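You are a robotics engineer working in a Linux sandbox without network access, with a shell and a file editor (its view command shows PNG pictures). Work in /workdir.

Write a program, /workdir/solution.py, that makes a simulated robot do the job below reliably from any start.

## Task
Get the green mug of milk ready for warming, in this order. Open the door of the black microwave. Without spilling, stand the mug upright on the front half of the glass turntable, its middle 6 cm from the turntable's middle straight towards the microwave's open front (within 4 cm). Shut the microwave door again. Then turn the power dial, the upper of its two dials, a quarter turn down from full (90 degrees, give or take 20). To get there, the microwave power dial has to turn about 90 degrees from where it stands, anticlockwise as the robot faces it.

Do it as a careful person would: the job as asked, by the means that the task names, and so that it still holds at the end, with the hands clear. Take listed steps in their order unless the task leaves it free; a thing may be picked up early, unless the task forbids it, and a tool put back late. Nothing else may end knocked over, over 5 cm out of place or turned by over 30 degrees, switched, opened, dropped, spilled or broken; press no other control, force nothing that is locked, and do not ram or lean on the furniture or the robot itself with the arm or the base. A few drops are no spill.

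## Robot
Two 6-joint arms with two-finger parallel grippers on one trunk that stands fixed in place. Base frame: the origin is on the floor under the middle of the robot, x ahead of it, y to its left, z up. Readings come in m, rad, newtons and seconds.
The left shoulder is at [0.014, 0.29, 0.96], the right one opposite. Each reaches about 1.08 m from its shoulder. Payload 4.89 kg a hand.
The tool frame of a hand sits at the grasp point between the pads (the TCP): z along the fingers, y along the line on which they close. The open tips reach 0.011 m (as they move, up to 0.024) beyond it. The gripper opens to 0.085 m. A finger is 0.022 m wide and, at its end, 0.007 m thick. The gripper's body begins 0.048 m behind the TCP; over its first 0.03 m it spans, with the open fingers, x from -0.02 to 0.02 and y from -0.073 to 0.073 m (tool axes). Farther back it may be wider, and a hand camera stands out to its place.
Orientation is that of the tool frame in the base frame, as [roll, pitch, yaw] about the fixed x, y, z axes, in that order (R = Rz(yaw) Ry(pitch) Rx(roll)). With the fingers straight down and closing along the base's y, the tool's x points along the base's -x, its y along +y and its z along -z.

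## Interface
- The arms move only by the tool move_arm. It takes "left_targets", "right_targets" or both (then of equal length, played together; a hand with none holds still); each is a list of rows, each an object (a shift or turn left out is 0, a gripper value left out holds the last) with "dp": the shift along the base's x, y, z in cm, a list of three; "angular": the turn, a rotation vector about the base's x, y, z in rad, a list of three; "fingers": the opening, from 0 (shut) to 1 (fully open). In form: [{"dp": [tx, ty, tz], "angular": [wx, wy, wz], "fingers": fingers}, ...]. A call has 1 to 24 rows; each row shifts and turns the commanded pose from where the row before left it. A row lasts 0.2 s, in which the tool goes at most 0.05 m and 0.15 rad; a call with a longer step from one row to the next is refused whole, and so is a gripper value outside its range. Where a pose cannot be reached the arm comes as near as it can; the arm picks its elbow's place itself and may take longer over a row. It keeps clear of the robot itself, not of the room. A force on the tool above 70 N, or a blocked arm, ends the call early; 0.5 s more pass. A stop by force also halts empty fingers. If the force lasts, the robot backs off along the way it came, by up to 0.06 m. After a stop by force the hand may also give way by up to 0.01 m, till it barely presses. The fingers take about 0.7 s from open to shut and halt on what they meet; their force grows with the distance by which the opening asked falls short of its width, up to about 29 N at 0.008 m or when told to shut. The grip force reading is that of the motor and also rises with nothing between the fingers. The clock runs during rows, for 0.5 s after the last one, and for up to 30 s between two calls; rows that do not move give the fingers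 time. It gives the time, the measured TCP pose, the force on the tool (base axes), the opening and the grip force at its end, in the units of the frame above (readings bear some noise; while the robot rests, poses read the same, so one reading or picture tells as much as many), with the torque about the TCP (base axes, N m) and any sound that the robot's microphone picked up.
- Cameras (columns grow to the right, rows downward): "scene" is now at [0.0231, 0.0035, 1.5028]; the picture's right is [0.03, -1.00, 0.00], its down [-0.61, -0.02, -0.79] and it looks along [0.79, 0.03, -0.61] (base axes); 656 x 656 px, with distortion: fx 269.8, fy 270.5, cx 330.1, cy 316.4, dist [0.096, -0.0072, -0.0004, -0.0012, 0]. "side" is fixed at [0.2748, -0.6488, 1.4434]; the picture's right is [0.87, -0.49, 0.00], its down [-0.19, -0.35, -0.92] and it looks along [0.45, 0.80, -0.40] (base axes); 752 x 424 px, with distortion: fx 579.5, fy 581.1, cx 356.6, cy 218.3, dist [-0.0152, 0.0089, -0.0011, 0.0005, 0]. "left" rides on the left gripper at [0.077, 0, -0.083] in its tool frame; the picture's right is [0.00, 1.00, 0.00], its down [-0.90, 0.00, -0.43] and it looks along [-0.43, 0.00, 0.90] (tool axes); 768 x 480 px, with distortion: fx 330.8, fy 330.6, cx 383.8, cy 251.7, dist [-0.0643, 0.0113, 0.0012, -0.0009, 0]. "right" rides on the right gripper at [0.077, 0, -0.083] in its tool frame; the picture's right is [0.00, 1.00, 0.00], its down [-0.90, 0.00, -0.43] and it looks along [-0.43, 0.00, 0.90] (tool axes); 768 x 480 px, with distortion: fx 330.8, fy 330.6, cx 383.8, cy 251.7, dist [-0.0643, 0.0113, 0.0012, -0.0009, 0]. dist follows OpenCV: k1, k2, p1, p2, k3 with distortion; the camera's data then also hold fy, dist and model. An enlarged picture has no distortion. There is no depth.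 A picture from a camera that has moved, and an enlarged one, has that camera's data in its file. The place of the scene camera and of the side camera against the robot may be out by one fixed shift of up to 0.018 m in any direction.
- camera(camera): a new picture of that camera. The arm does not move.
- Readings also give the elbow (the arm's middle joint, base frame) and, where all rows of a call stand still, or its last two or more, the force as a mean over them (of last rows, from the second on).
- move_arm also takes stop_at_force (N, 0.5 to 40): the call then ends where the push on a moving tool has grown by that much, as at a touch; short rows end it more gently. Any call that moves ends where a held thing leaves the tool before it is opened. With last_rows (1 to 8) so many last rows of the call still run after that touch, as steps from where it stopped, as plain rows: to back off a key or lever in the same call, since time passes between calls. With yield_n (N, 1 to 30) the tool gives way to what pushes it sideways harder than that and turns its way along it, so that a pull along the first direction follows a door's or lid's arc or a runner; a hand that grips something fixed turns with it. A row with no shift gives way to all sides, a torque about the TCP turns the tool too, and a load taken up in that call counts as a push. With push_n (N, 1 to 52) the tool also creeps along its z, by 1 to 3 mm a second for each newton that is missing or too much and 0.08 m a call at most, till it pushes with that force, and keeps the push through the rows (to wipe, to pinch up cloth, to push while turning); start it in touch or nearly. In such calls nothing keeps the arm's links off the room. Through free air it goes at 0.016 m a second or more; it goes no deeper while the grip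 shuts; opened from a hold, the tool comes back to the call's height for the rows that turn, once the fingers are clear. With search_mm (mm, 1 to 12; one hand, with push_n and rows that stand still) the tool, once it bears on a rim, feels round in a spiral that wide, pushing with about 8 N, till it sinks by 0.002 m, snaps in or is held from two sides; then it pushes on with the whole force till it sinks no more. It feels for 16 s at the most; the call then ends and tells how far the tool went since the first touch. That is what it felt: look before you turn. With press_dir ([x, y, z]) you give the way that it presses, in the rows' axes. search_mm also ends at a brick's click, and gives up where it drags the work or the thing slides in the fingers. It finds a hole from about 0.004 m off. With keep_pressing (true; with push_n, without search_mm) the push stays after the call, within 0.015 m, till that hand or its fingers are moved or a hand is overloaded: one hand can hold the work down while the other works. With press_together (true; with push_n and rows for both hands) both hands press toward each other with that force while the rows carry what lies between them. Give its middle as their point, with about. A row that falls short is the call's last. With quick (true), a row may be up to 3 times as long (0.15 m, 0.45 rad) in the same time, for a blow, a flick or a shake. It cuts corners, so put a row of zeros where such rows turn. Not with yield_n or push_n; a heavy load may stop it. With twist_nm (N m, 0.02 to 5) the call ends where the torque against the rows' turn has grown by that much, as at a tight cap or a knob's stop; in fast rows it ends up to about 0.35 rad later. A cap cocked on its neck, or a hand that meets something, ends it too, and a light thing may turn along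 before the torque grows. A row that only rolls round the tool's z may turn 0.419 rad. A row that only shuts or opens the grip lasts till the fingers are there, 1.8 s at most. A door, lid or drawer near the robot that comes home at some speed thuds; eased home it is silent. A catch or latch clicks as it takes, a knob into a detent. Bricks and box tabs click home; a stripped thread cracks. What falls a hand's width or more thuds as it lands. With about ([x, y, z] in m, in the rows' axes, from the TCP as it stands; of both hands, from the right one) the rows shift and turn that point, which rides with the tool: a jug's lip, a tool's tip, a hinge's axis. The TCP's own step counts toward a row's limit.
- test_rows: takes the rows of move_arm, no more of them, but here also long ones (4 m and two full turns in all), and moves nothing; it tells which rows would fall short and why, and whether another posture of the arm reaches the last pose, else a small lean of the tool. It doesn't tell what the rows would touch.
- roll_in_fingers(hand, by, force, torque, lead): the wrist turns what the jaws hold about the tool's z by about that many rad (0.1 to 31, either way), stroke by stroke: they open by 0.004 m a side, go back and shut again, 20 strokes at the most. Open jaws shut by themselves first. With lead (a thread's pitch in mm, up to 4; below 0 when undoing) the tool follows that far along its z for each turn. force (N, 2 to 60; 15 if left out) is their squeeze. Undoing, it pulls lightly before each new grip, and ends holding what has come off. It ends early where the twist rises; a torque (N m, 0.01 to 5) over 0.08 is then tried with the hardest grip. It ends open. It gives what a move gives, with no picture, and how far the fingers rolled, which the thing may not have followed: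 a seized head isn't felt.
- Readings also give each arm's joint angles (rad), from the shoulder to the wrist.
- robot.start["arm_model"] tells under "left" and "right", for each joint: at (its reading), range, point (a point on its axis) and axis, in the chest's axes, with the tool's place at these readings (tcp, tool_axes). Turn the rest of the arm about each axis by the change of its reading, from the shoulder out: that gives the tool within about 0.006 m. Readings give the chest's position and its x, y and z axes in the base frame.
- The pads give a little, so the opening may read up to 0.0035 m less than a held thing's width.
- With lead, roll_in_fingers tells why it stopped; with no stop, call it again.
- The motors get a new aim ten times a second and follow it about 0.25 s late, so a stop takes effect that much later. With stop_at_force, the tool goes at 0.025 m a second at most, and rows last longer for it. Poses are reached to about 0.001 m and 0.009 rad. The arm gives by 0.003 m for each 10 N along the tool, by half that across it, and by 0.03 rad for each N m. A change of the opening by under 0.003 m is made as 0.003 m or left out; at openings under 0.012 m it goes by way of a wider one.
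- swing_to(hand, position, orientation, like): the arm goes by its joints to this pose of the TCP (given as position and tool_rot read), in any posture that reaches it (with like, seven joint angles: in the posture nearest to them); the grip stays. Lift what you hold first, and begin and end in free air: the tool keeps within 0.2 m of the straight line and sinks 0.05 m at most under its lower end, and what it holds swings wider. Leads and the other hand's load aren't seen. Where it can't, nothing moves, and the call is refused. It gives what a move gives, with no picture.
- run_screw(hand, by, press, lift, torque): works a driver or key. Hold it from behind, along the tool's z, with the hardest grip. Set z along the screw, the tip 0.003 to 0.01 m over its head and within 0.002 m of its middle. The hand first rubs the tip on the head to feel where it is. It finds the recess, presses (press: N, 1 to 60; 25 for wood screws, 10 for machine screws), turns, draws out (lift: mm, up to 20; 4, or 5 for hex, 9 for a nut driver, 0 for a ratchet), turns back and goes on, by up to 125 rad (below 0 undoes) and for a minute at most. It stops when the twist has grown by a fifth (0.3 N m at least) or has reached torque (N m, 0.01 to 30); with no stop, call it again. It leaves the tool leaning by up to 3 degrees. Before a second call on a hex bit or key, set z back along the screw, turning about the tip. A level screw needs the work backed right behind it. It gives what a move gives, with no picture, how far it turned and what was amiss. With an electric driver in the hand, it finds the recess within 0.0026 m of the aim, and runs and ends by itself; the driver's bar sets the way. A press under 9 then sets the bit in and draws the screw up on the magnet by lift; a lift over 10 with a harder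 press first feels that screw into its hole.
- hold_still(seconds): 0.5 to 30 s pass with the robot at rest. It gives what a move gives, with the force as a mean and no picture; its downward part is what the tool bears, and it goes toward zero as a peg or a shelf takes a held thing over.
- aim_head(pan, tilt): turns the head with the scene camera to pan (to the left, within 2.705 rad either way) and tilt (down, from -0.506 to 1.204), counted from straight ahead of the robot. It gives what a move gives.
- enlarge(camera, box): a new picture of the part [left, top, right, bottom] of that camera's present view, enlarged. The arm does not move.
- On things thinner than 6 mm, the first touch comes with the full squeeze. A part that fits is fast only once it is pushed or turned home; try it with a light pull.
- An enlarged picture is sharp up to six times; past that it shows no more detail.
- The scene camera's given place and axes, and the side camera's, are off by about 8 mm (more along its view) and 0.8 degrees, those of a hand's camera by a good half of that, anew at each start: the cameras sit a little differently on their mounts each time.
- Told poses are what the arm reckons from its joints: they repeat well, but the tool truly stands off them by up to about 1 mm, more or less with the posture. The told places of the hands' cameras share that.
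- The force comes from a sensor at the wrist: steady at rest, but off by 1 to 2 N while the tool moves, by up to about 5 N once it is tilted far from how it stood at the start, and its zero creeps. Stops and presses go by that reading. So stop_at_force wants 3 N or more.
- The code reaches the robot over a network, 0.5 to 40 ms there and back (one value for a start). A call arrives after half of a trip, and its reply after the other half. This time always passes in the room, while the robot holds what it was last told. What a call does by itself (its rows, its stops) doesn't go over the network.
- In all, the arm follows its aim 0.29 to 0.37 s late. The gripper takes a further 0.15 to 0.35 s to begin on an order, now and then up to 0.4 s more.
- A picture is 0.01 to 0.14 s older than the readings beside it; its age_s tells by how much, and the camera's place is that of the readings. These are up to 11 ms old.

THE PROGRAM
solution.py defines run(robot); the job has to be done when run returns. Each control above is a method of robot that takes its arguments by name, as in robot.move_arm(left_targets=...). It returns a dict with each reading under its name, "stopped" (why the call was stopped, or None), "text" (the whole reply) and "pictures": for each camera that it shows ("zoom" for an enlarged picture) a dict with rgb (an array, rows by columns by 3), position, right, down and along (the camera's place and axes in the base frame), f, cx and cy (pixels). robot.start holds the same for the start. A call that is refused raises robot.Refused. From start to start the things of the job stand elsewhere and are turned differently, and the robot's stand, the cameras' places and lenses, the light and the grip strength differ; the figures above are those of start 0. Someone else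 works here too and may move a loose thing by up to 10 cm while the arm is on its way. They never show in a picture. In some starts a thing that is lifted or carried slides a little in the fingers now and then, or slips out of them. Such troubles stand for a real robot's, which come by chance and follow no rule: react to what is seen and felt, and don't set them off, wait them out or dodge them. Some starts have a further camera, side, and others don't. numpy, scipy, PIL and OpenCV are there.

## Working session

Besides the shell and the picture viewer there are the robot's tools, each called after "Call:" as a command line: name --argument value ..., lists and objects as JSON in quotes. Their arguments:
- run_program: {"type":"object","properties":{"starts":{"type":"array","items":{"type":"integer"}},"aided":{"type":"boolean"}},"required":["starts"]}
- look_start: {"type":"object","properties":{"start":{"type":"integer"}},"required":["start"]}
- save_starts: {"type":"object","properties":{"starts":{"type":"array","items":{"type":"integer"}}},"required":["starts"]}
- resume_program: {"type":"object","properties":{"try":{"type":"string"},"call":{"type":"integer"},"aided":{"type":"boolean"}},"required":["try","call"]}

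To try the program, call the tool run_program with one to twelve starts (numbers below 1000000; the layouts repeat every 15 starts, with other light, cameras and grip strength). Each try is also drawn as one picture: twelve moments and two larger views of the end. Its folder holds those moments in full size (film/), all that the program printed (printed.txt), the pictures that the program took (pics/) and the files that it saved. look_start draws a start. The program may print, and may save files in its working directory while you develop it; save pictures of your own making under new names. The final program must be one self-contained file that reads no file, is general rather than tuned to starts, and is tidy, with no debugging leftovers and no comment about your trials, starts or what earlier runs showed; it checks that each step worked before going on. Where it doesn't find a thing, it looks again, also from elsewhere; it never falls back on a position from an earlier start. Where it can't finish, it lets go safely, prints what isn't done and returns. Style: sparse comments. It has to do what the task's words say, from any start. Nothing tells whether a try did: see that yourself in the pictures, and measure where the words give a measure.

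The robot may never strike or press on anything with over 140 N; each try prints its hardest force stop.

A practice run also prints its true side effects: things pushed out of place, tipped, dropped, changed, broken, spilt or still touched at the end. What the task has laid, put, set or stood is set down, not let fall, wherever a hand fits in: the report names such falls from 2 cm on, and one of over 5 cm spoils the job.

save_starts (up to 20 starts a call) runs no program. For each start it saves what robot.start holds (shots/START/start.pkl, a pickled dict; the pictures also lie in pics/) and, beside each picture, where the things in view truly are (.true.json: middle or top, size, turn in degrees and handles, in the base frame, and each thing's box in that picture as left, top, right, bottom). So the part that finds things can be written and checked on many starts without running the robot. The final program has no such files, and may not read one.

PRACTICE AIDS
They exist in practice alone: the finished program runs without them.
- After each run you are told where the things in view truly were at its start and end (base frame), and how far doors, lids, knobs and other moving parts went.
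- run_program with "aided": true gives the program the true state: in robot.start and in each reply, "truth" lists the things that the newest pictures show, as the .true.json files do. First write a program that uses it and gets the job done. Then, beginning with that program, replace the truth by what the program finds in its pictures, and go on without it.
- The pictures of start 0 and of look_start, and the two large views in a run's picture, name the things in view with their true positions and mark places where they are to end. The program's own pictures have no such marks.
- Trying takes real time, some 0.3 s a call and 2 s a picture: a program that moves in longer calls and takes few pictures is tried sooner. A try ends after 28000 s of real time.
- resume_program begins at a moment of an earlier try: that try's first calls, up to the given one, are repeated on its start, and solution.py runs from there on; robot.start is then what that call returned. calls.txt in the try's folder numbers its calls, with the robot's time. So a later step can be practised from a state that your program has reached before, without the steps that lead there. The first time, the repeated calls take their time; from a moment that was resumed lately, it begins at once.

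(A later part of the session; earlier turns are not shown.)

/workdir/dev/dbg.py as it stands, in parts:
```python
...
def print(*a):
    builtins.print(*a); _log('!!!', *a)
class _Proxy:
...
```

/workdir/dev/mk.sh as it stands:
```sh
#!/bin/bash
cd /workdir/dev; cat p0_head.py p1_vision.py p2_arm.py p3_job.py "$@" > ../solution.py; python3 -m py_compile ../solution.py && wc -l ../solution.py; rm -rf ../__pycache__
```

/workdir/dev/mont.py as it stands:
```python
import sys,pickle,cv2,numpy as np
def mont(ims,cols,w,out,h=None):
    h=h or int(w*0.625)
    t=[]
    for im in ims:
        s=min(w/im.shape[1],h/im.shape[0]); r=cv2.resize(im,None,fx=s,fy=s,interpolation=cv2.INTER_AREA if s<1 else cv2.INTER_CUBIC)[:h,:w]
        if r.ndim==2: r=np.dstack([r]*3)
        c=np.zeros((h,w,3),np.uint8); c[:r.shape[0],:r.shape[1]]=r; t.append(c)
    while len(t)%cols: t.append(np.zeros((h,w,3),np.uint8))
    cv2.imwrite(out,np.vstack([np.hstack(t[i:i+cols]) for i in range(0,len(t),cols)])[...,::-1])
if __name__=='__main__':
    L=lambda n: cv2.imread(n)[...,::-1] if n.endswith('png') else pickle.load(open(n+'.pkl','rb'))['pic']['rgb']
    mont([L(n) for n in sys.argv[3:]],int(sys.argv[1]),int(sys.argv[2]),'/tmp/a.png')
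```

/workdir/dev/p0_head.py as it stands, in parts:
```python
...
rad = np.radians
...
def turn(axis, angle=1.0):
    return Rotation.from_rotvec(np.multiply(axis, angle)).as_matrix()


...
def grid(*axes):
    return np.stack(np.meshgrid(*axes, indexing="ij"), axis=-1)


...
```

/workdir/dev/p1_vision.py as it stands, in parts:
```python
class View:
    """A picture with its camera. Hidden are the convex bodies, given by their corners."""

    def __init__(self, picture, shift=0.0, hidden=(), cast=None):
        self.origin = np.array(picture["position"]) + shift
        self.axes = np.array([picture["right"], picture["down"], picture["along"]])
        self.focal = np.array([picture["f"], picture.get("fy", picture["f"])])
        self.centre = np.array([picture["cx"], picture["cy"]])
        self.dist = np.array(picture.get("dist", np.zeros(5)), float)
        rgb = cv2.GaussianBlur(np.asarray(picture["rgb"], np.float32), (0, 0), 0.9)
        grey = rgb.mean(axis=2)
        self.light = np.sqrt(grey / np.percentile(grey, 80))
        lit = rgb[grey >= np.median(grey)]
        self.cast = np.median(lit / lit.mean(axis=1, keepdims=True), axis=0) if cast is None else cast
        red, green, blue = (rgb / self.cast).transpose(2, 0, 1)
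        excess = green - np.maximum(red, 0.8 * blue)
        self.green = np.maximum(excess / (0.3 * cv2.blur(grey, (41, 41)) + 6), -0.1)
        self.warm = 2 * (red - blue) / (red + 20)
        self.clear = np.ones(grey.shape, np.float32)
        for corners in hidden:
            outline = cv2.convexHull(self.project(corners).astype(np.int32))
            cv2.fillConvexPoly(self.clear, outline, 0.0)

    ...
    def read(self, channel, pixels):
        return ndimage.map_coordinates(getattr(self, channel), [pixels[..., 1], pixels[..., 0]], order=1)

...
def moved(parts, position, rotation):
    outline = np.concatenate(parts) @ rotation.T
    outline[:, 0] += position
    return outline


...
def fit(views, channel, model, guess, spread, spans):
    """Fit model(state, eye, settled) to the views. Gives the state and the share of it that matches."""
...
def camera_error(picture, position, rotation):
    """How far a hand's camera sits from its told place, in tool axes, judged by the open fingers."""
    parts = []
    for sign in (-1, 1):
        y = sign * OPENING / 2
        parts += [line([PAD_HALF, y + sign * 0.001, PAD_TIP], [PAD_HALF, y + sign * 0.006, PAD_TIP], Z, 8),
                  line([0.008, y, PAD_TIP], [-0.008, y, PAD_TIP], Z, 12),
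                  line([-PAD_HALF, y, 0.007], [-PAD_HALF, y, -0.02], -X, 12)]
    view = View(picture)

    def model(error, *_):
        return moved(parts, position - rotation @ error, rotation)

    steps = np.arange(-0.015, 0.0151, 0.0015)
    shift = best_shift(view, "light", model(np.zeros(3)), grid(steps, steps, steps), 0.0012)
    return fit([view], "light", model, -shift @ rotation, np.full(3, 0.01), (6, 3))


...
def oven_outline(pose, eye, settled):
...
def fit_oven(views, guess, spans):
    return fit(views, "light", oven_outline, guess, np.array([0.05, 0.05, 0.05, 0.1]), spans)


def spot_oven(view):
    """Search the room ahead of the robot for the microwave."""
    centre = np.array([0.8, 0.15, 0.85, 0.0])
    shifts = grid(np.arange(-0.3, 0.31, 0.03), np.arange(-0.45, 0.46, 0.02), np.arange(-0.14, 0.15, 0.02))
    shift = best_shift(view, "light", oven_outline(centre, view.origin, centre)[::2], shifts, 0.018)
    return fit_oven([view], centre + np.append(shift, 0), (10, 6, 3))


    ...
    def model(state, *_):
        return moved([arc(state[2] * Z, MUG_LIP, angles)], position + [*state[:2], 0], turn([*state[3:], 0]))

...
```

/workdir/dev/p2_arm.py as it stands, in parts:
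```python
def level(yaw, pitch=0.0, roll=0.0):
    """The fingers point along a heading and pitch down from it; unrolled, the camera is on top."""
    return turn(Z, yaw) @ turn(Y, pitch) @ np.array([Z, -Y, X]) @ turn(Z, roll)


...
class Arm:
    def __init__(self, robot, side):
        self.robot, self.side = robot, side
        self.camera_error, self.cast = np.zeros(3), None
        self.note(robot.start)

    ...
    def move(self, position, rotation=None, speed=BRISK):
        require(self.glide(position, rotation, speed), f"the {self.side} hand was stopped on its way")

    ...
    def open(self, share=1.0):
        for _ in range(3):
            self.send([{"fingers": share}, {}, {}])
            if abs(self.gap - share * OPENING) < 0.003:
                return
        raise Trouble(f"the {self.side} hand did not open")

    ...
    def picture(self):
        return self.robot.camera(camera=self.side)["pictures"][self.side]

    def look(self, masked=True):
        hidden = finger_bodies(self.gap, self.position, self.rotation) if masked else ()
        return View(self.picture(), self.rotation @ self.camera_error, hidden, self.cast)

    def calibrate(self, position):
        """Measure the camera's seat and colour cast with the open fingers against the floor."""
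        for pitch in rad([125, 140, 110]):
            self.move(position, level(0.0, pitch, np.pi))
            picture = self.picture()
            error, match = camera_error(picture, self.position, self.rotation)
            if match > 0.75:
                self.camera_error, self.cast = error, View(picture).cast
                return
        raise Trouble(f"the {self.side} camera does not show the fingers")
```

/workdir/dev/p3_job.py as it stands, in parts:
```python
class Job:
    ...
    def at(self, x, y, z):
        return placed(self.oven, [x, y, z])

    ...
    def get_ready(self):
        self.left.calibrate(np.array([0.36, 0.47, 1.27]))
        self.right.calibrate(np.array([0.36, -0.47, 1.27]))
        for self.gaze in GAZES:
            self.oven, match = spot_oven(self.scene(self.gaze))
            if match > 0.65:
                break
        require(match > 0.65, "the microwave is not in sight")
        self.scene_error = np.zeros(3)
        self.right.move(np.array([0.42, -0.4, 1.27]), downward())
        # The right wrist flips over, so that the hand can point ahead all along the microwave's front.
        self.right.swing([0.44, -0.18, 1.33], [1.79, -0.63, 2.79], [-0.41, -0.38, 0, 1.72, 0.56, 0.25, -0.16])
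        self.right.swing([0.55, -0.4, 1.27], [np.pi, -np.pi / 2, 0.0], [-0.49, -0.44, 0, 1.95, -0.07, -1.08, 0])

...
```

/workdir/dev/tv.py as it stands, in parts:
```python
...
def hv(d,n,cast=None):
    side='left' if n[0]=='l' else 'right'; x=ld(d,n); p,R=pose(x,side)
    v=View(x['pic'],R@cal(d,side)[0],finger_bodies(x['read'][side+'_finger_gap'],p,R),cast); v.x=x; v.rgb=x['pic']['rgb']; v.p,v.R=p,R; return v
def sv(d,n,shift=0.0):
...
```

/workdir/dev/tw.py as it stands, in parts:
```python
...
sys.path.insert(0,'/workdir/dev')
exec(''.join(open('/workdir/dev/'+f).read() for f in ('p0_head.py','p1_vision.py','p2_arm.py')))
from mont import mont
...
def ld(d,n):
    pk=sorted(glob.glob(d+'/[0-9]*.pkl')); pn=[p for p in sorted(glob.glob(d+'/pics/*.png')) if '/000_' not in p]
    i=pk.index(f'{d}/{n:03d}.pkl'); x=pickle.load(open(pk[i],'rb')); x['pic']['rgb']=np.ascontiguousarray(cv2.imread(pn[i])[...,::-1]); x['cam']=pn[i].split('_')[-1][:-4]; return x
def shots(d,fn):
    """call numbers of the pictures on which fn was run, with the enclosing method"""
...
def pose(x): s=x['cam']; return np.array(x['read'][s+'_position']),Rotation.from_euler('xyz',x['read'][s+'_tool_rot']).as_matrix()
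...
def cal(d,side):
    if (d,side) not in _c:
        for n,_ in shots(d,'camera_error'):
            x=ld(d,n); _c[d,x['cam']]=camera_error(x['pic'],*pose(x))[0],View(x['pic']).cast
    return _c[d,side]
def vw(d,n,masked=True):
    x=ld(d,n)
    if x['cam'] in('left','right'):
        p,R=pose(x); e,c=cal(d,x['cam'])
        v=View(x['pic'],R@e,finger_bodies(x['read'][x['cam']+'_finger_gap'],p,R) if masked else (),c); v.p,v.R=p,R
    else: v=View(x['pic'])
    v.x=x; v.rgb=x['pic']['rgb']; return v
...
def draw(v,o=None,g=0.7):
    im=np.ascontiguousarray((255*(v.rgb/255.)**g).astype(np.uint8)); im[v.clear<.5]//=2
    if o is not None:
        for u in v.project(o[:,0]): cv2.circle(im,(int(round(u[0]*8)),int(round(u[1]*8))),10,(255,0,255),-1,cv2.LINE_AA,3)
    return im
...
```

View /tmp/a.png

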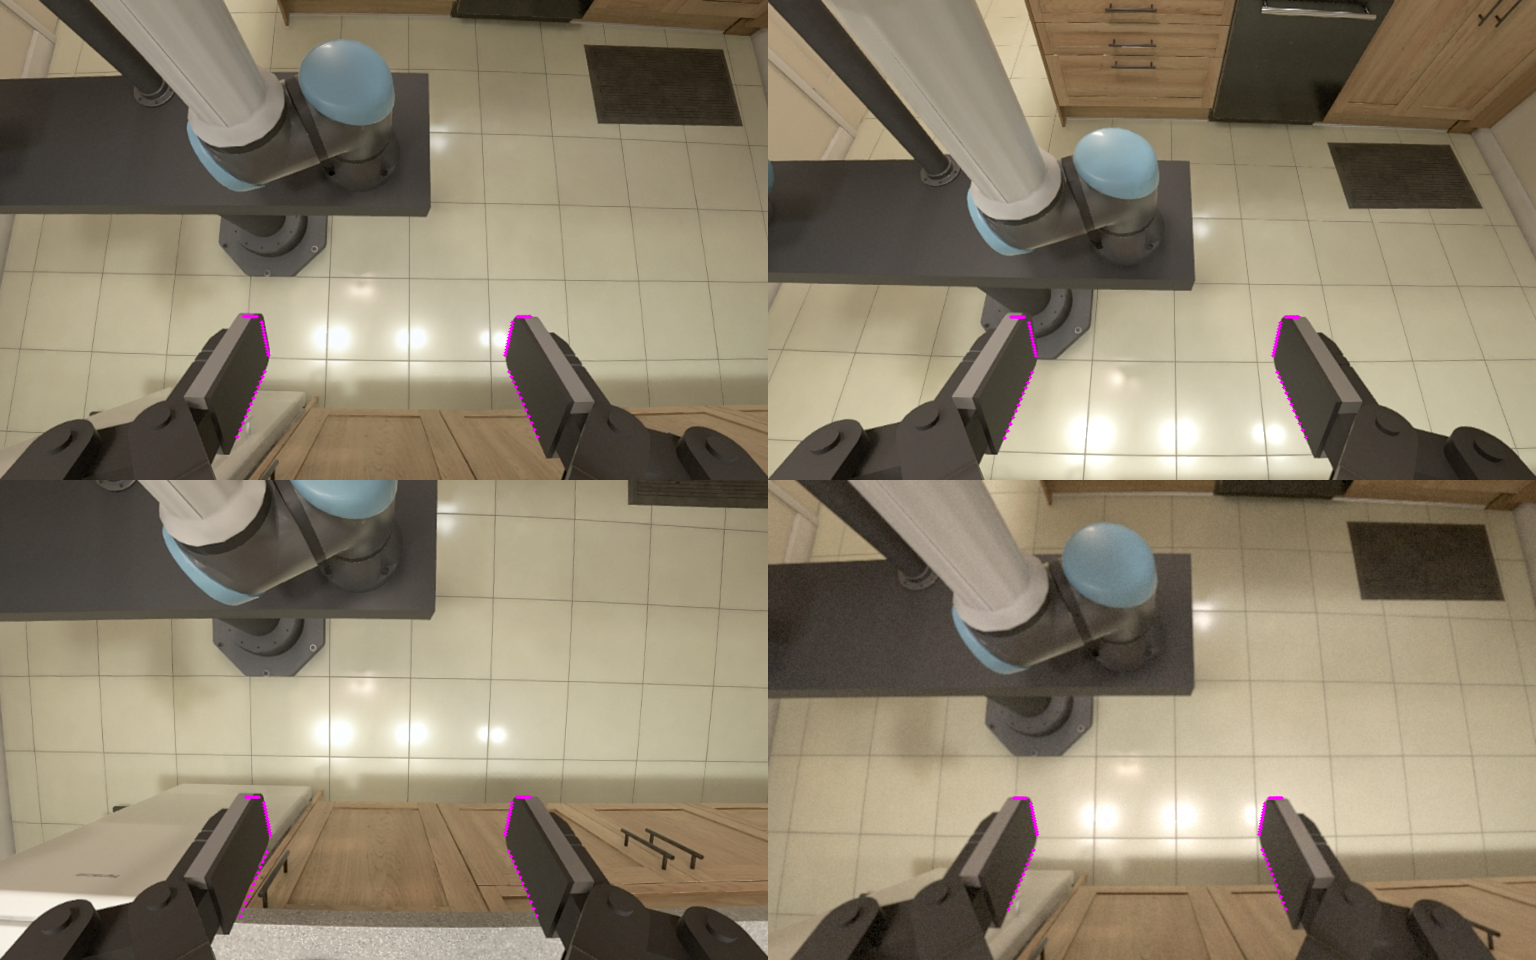

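```bash
cd /workdir/dev; python3 - <<'E'
s=open('p1_vision.py').read()
s=s.replace('''    def __init__(self, picture, shift=0.0, hidden=(), cast=None):''','''    def __init__(self, picture, shift=0.0, roll=0.0, hidden=(), cast=None):''')
s=s.replace('''        self.axes = np.array([picture["right"], picture["down"], picture["along"]])''','''        self.axes = turn(Z, -roll) @ np.array([picture["right"], picture["down"], picture["along"]])''')
s=s.replace('''    """How far a hand's camera sits from its told place, in tool axes, judged by the open fingers."""''','''    """How a hand's camera is shifted (in tool axes) and rolled on its mount, judged by the open fingers."""''')
s=s.replace('''        return moved(parts, position - rotation @ error, rotation)
''','''        unroll = turn(view.axes[2], -error[3])
        return moved(parts, view.origin + unroll @ (position - view.origin - rotation @ error[:3]), unroll @ rotation)
''').replace('''model(np.zeros(3)), grid(steps, steps, steps), 0.0012)
    return fit([view], "light", model, -shift @ rotation, np.full(3, 0.01), (6, 3))''','''model(np.zeros(4)), grid(steps, steps, steps), 0.0012)
    return fit([view], "light", model, np.append(-shift @ rotation, 0), np.full(4, 0.01), (9, 6, 3))''').replace("np.arange(-0.015, 0.0151, 0.0015)","np.arange(-0.018, 0.0181, 0.0015)")
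open('p1_vision.py','w').write(s)
s=open('p2_arm.py').read()
s=s.replace("self.camera_error, self.cast = np.zeros(3), None","self.camera_error = self.cast = None")
s=s.replace("return View(self.picture(), self.rotation @ self.camera_error, hidden, self.cast)","return View(self.picture(), self.rotation @ self.camera_error[:3], self.camera_error[3], hidden, self.cast)")
s=s.replace("if match > 0.75:","if match > 0.65:")
open('p2_arm.py','w').write(s)
s=open('tw.py').read()
s=s.replace("View(x['pic'],R@e,","View(x['pic'],R@e[:3],e[3],")
open('tw.py','w').write(s)
s=open('tv.py').read()
s=s.replace("R@cal(d,side)[0],","R@cal(d,side)[0][:3],cal(d,side)[0][3],")
open('tv.py','w').write(s)
E
cat > /tmp/t.py <<'E'
exec(open('/workdir/dev/tw.py').read())
for d in sorted(glob.glob('/workdir/runs/00[67]*')):
    o=''
    for n,_ in shots(d,'camera_error'):
        x=ld(d,n); e,m=camera_error(x['pic'],*pose(x)); o+=f' {e[:3]*1000} {np.degrees(e[3]):.2f} {m:.2f}'
    s=shots(d,'fit_oven')
    if s:
        g,_=spot_oven(vw(d,s[0][0])); n=s[1][0]
        ov,m=fit_oven([vw(d,n-2),vw(d,n)],g,(40,20,10,5,3))
        err=ov[:3]-[0.824,0.128,0.858]; err[:2]-=np.round(err[:2]/0.05)*0.05
        o+=f' | {err*1000} {np.degrees(ov[3]):.2f} {m:.2f}'
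    print(d[-7:],o)
E
python3 /tmp/t.py; cd ..; sed -e 's/np.float64//g; s/array//g' runs/007_start25/log.txt | cut -c1-150 | sed -n '/#19 /,/#38 /p';  sed -e 's/np.float64//g; s/array//g' runs/007_start25/log.txt | cut -c1-150 | sed -n '/^take_bar/,/^find_plate/p'; sed -e 's/np.float64//g; s/array//g' runs/007_start26/log.txt | cut -c1-150 | sed -n '/^shift_mug/,/^survey/p'
```

```text
_start0  [-2.3 -0.9  6.7] 0.11 1.00 [  1.1  -2.9 -10.3] 0.42 1.00 | [-1.3 -0.3  0.6] 0.03 0.84
_start1  [0.  1.8 0.2] 0.11 1.00 [ 1.6 -1.1 -0.1] -0.42 1.00 | [-2.4  0.5 -2.5] 0.33 0.67
_start3  [  2.2  -1.  -11.5] -0.22 1.00 [ 5.  -5.9 -2.2] -0.31 0.98 | [-0.6  0.2 -1.4] 0.11 0.80
_start6  [-7.   0.7 -4.6] 0.05 1.00 [ 0.8 -1.9 -1. ] -0.11 1.00 | [-1.1 -0.6  1.3] 0.12 0.57
start22  [-1.5 -0.   9.2] -0.10 1.00 [ 0.3  2.4 -1.2] 0.03 1.00 | [-0.4 -0.7 -0.9] 0.16 0.76
start23  [ 3.9 -0.1  0.4] -0.32 1.00 [ 11.3  -3.3 -10.1] -0.38 1.00 | [-5.9  1.2  1. ] 0.83 0.81
start24  [ 3.9 -3.1 -0.2] -0.23 1.00 [ 6.4  0.6 -5.8] -0.03 1.00 | [-0.7  0.3 -0.1] 0.04 0.78
start25  [-5.9 -3.1 -5.6] 0.27 1.00 [1.2 2.4 1.1] -0.29 1.00 | [-7.2  4.6  0.4] 0.82 0.74
start26  [ 1.2  1.6 10.9] -0.24 1.00 [ 0.5 -0.5  1.5] 0.05 0.94 | [-0.  -0.5  0.6] 0.02 0.72
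start27  [ 2.1 -2.2 -4.9] 0.02 1.00 [-1.9  1.3 -0.6] 0.07 1.00 | [-0.6  2.1 -1.3] 0.33 0.78
start28  [ 3.5  1.6 -1.9] -0.03 1.00 [-0.8 -1.5 -0.9] -0.11 1.00 | [-2.1  1.7 -1. ] 0.55 0.64
start29  [ 5.  -2.3 -6.4] -0.14 1.00 [ 5.2  0.2 -0. ] 0.44 1.00 | [-2.4  1.3 -0.1] 0.59 0.73
start32  [-1.2  0.8  1.9] -0.24 1.00 [-3.5 -2.9  7.6] 0.18 1.00 | [-1.5  0.4 -0.8] 0.16 0.72
start34  [-0.  -1.1  3.7] -0.71 1.00 [ 0.1 -1.2  3.6] -0.84 0.84 [ 0.3 -1.2  3.5] -0.74 0.98
start35  [ 4.4  0.7 -2.3] -0.34 1.00 [ 6.3 -3.1 -8.2] -0.34 1.00 | [-0.2  1.  -6.4] 0.09 0.72
start36  [ 1.  -0.3 10.7] 0.43 1.00 [ 3.5  1.9 -7.5] 0.11 1.00 | [-3.2  0.3 -0.9] 0.46 0.68
  #19 move l t 28.4 [0.6783, 0.4045, 1.2061] F [-0.5, 1.2, -0.1] gap 0.0851
  #20 camera {'camera': 'left'}
      fit_mug (([0.8198, 0.4059, 0.9982]), (0.7450980392156863)) 0.1s
      handle_bearing 0.06981317007977328 0.0s
find_handover
  #21 move l t 30.2 [0.6361, 0.3314, 1.1985] F [-0.3, 1.3, -0.3] gap 0.0851
  #22 camera {'camera': 'left'}
  #23 move l t 31.8 [0.6365, 0.2913, 1.1976] F [-0.4, 1.0, 0.1] gap 0.0851
  #24 camera {'camera': 'left'}
      counter_corner (([0.605 , 0.2397, 0.9032]), np.float32(0.50743055)) 0.0s
plan_shift 0.06981317007977328 0.5337128424038061
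  #25 test every row is in reach
shift_mug 0.06981317007977328 0.0 0.46389967232403295 0.0
  #26 move l t 33.8 [0.7199, 0.4062, 1.1984] F [-0.4, 0.9, -0.5] gap 0.0851
  #27 move l t 37.1 [0.8194, 0.4055, 1.0432] F [-0.3, 0.9, 0.3] gap 0.0851
  #28 camera {'camera': 'left'}
      fit_mug (([0.8155, 0.4068, 1.0065]), (0.7058823529411765)) 0.0s
      handle_bearing 3.07177948351002 0.0s
  #29 move l t 38.5 [0.8194, 0.4056, 1.0433] F [-0.5, 0.8, 0.3] gap 0.0851
  #30 move l t 39.8 [0.8194, 0.4056, 1.0433] F [-0.6, 0.6, 0.9] gap 0.0851
!!! Could not pick up the mug: the mug is not where it was seen.
fetch_mug
  #31 move r t 41.0 [0.6197, 0.0607, 1.0291] F [1.6, 0.2, -5.3] gap 0.0851
survey_mug
mug_guesses
  #32 move l t 43.3 [0.7199, 0.4056, 1.1982] F [-0.7, 1.4, -0.6] gap 0.0851
  #33 camera {'camera': 'left'}
      fit_mug (([0.818 , 0.4061, 0.9998]), (0.7450980392156863)) 0.2s
      handle_bearing 3.07177948351002 0.0s
plan_shift 3.07177948351002 0.5337128424038061
  #34 test every row is in reach
shift_mug 3.07177948351002 0.17453292519943295 -2.356194490192345 0.0
  #35 move l t 44.9 [0.7183, 0.4066, 1.1996] F [-0.7, 1.7, -0.6] gap 0.0851
  #36 move l t 48.2 [0.8182, 0.4063, 1.0441] F [0.0, 0.4, 0.2] gap 0.0851
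  #37 camera {'camera': 'left'}
      fit_mug (([0.8153, 0.4065, 1.0069]), (0.6764705882352942)) 0.1s
      handle_bearing 3.07177948351002 0.0s
  #38 move l t 49.6 [0.815, 0.406, 1.0275] F [-0.4, 0.4, 0.2] gap 0.0851
take_bar
  #71 move l t 118.5 [0.5717, -0.0609, 1.1983] F [-1.2, 3.7, -1.4] gap 0.0851
  #72 move l t 120.4 [0.5721, -0.0609, 1.1982] F [-1.3, 4.0, -0.9] gap 0.0425
  #73 move l t 123.5 [0.68, -0.111, 1.0789] F [-2.3, 3.9, -1.5] gap 0.0425
  #74 camera {'camera': 'left'}
      fit_door ((0.039804489755490474), (0.7)) 0.0s
  #75 move l t 125.0 [0.6979, -0.1231, 1.0568] F [-1.5, 3.6, -1.1] gap 0.0425
  #76 move l t 128.3 [0.7301, -0.1367, 1.0213] F [-1.9, 3.8, -0.9] gap 0.0425
  #77 move l t 130.4 [0.7303, -0.1364, 1.0212] F [-1.1, 5.5, -1.0] gap 0.0118
swing_door 0.06981317007977318 0.006981317007977318
  #78 move l t 133.3 [0.7083, -0.1322, 1.0211] F [-0.4, 7.2, -0.8] gap 0.0118
swing_door 1.5707963267948966 0.06981317007977318
  #79 move l t 134.8 [0.6328, -0.1061, 1.021] F [3.5, 10.5, -0.9] gap 0.0118
  #80 move l t 136.3 [0.5663, -0.0616, 1.0209] F [4.9, 10.7, -1.2] gap 0.0118
  #81 move l t 137.8 [0.5134, -0.0032, 1.0209] F [10.7, 10.5, -0.4] gap 0.0118
  #82 move l t 139.3 [0.4768, 0.0666, 1.0207] F [15.8, 9.7, -0.4] gap 0.0118
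  #83 move l t 140.8 [0.4584, 0.1425, 1.0206] F [16.8, 5.5, -0.7] gap 0.0118
  #84 move l t 142.5 [0.4593, 0.2212, 1.0209] F [12.5, 1.9, 0.0] gap 0.0118
find_plate
shift_mug -2.9321531433504733 0.5235987755982988 -2.3030313624587304 0.0
  #26 move l t 33.2 [0.5906, 0.4177, 1.201] F [-0.4, -0.5, 0.2] gap 0.0853
  #27 move l t 36.4 [0.6917, 0.4171, 1.0459] F [0.7, -0.2, -0.7] gap 0.0853
  #28 camera {'camera': 'left'}
      fit_mug (([0.6887, 0.4165, 1.0066]), (0.7156862745098039)) 0.0s
      handle_bearing -2.9321531433504733 0.0s
  #29 move l t 38.0 [0.6878, 0.4169, 1.0269] F [0.7, 0.4, 0.1] gap 0.0853
  #30 move l t 41.1 [0.6892, 0.4164, 0.98] F [1.2, 0.7, 0.5] gap 0.0853
rim_in_left_hand
  #31 camera {'camera': 'left'}
      fit_mug (([0.6897, 0.4173, 1.0042]), (0.84)) 0.0s
  #32 move l t 43.5 [0.6892, 0.4166, 0.9802] F [-0.1, 1.0, 3.5] gap 0.0788
  #33 move l t 45.3 [0.6897, 0.416, 0.9996] F [1.8, -1.3, 3.0] gap 0.0792
rim_in_left_hand
  #34 camera {'camera': 'left'}
      fit_mug (([0.6933, 0.4175, 1.0207]), (0.5319148936170213)) 0.0s
  #35 move l t 48.5 [0.5628, 0.3078, 0.9995] F [2.8, 2.7, 2.3] gap 0.0792
  #36 move l t 52.0 [0.5625, 0.3079, 0.9991] F [-0.8, 1.3, 1.4] gap 0.0792
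  #37 move l t 55.4 [0.5626, 0.3079, 0.999] F [-0.1, -0.1, 0.2] gap 0.0788
  #38 move l t 56.5 [0.5626, 0.3079, 0.999] F [0.7, 0.7, 0.0] gap 0.0788
  #39 move l t 57.9 [0.5627, 0.3079, 0.999] F [0.2, 0.1, 1.0] gap 0.0788 stopped in row 4 (left hand): the force on the tool changed by as much as was
  #40 move l t 59.1 [0.5628, 0.3079, 0.999] F [0.6, -0.4, 2.9] gap 0.0788
  #41 move l t 60.8 [0.5626, 0.3082, 0.9981] F [0.2, -0.5, 0.1] gap 0.0853
  #42 move l t 62.0 [0.5627, 0.3082, 0.9981] F [0.8, -0.7, 0.1] gap 0.0853
  #43 move l t 63.7 [0.562, 0.308, 1.051] F [0.8, 0.8, 0.3] gap 0.0853
survey_mug
```

```bash
cd /workdir; cat > /tmp/t.py <<'E'
exec(open('/workdir/dev/tw.py').read())
ims=[]
for d,H in (('/workdir/runs/007_start25',(0.774,0.178)),('/workdir/runs/007_start35',(0.824,0.128))):
    n=shots(d,'fit_oven')[1][0]; ov=np.array([*H,0.858,0])
    for k in (n-2,n):
        v=vw(d,k); ims.append(draw(v,oven_outline(ov,v.origin,ov),0.55))
mont(ims,2,960,'/tmp/a.png')
E
python3 /tmp/t.py
```

```text
(no output)
```

View /tmp/a.png

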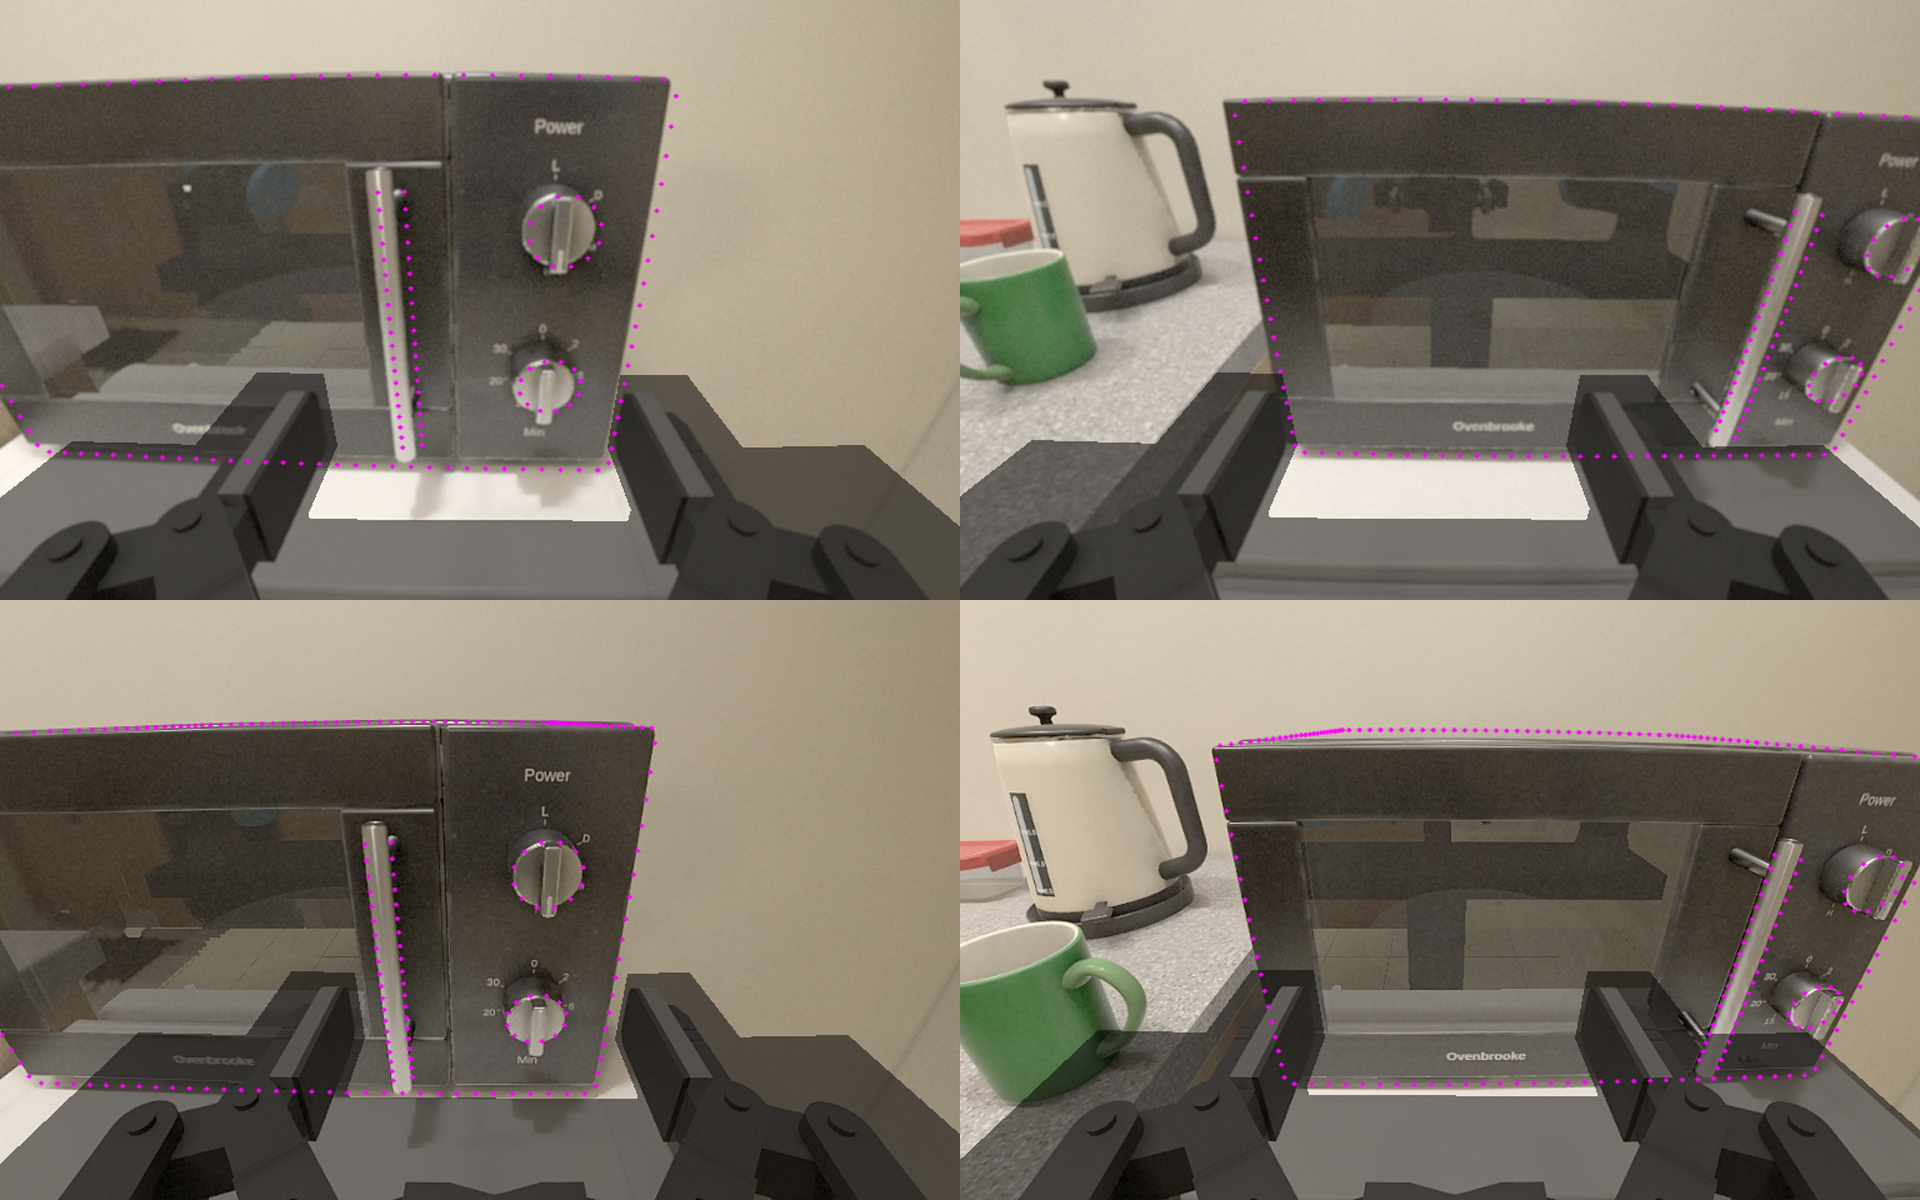

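```bash
cd /workdir; cat > /tmp/t.py <<'E'
exec(open('/workdir/dev/tw.py').read())
def fit2(views, guess, spans, reach, sp):
    def model(state, eye, settled):
        pivot, rotation = eye + reach, turn([0, *state[4:]])
        return moved([oven_outline(state[:4], eye, settled)], pivot - rotation @ pivot, rotation)
    s, m = fit(views, "light", model, [*guess, 0, 0], np.array([0.05, 0.05, 0.05, 0.1, sp, sp]), spans)
    return s, m
E=[]
for d in sorted(glob.glob('/workdir/runs/00[67]*')):
    s=shots(d,'fit_oven'); o=''
    if s:
        g,_=spot_oven(vw(d,s[0][0])); n=s[1][0]; V=[vw(d,n-2),vw(d,n)]; e=[]
        o+=f'{np.degrees(g[3]):.2f}'
        for sp in (1e-5,0.002,0.005):
            ov,m=fit2(V,g,(40,20,10,5,3),V[0].p-V[0].origin,sp)
            err=ov[:3]-[0.824,0.128,0.858]; err[:2]-=np.round(err[:2]/0.05)*0.05; e.append([*err*1000,np.degrees(ov[3])*10])
            o+=f' | {err*1000} {np.degrees(ov[3]):.2f} {np.degrees(ov[4:])} {m:.2f}'
        E.append(e)
    print(d[-7:],o)
print(np.mean(E,0),np.std(E,0))
E
python3 /tmp/t.py
```

```text
_start0 -0.28 | [-1.3 -0.3  0.6] 0.03 [-0. -0.] 0.84 | [-1.4  0.5 -0.9] 0.13 [-0.4 -0.3] 0.90 | [-1.4  0.5 -0.9] 0.13 [-0.4 -0.3] 0.90
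_start1 0.25 | [-2.4  0.5 -2.5] 0.33 [0. 0.] 0.67 | [-1.   0.3  0.1] 0.16 [0.7 0. ] 0.76 | [-1.   0.3  0.2] 0.14 [0.7 0.1] 0.77
_start3 -0.24 | [-0.6  0.2 -1.4] 0.11 [0. 0.] 0.80 | [1.4 0.2 2.2] -0.00 [ 1.4 -0. ] 0.75 | [1.3 0.2 2.2] 0.00 [ 1.4 -0. ] 0.75
_start6 0.21 | [-1.1 -0.6  1.3] 0.12 [0. 0.] 0.57 | [-1.2 -0.6 -0.1] 0.16 [-0.7  0.1] 0.86 | [-1.  -0.7 -0.1] 0.11 [-0.7  0.1] 0.89
start22 0.12 | [-0.4 -0.7 -0.9] 0.16 [0. 0.] 0.76 | [-0.  -1.4  0.6] 0.02 [0.7 0.2] 0.80 | [ 0.  -1.4  0.6] 0.01 [0.6 0.3] 0.79
start23 -0.28 | [-5.9  1.2  1. ] 0.83 [-0.  0.] 0.81 | [-5.6  0.9  0.5] 0.74 [-0.2  0.2] 0.82 | [-5.7  0.9  0.4] 0.75 [-0.2  0.2] 0.82
start24 -0.69 | [-0.7  0.3 -0.1] 0.04 [0. 0.] 0.78 | [0.  0.3 1.2] 0.04 [ 1.4 -0. ] 0.86 | [0.  0.3 1.1] 0.05 [ 1.4 -0. ] 0.86
start25 1.00 | [-7.2  4.6  0.4] 0.82 [0. 0.] 0.74 | [-3.4  4.3  3.3] 0.24 [1.  0.1] 0.78 | [-3.3  4.2  3.3] 0.22 [1.  0.1] 0.78
start26 -0.43 | [-0.  -0.5  0.6] 0.02 [-0. -0.] 0.72 | [-1.4 -0.8 -0.3] 0.29 [0.7 0.1] 0.81 | [-1.4 -0.9 -0.2] 0.26 [0.7 0.1] 0.80
start27 -0.18 | [-0.6  2.1 -1.3] 0.33 [0. 0.] 0.78 | [-0.4  0.6  2.3] 0.03 [1.3 0.6] 0.84 | [-0.5  0.6  2.4] 0.05 [1.3 0.6] 0.82
start28 -0.47 | [-2.1  1.7 -1. ] 0.55 [0. 0.] 0.64 | [-5.8  1.3 -1.1] 0.82 [-0.6  0.2] 0.76 | [-5.9  1.2 -1. ] 0.81 [-0.6  0.2] 0.76
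start29 -0.76 | [-2.4  1.3 -0.1] 0.59 [-0.  0.] 0.73 | [-1.  -0.9  0.3] -0.03 [0.  0.7] 0.78 | [ 2.3 -0.4  4.1] -0.23 [1.5 0.6] 0.74
start32 -0.48 | [-1.5  0.4 -0.8] 0.16 [0. 0.] 0.72 | [-1.4  0.1  1.4] 0.13 [0.8 0.1] 0.79 | [-1.4 -0.1  1.4] 0.09 [0.8 0.2] 0.79
start34 
start35 -0.37 | [-0.2  1.  -6.3] 0.09 [0. 0.] 0.72 | [-0.8  0.9  1.4] 0.30 [1.2 0. ] 0.83 | [-0.8  0.8  1.5] 0.29 [1.2 0. ] 0.83
start36 0.68 | [-3.2  0.3 -0.9] 0.46 [ 0. -0.] 0.68 | [-0.5  0.9  2.5] 0.24 [ 1.1 -0.4] 0.79 | [-0.6  1.   2.5] 0.25 [ 1.1 -0.4] 0.79
[[-2.   0.8 -0.8  3.1]
 [-1.5  0.4  0.9  2.2]
 [-1.3  0.4  1.2  2. ]] [[2.  1.3 1.8 2.7]
 [1.9 1.3 1.2 2.4]
 [2.1 1.2 1.4 2.6]]
```

```bash
cd /workdir/dev; cat > /tmp/x1.py <<'E'

def run(robot):
    job = Job(_Proxy(robot))
    job.get_ready()
    for place, yaw in (((-0.13, -0.36, 0.135), 0), ((-0.13, -0.36, 0.135), 15), ((-0.16, -0.24, 0.135), 0), ((-0.15, -0.12, 0.135), 0), ((-0.15, -0.12, 0.135), -12), ((-0.15, -0.03, 0.135), 0)):
        job.right.move(job.at(*place), level(job.oven[3] + rad(yaw))); job.right.picture()
E
bash mk.sh dbg.py /tmp/x1.py
```

```text
985 ../solution.py
```

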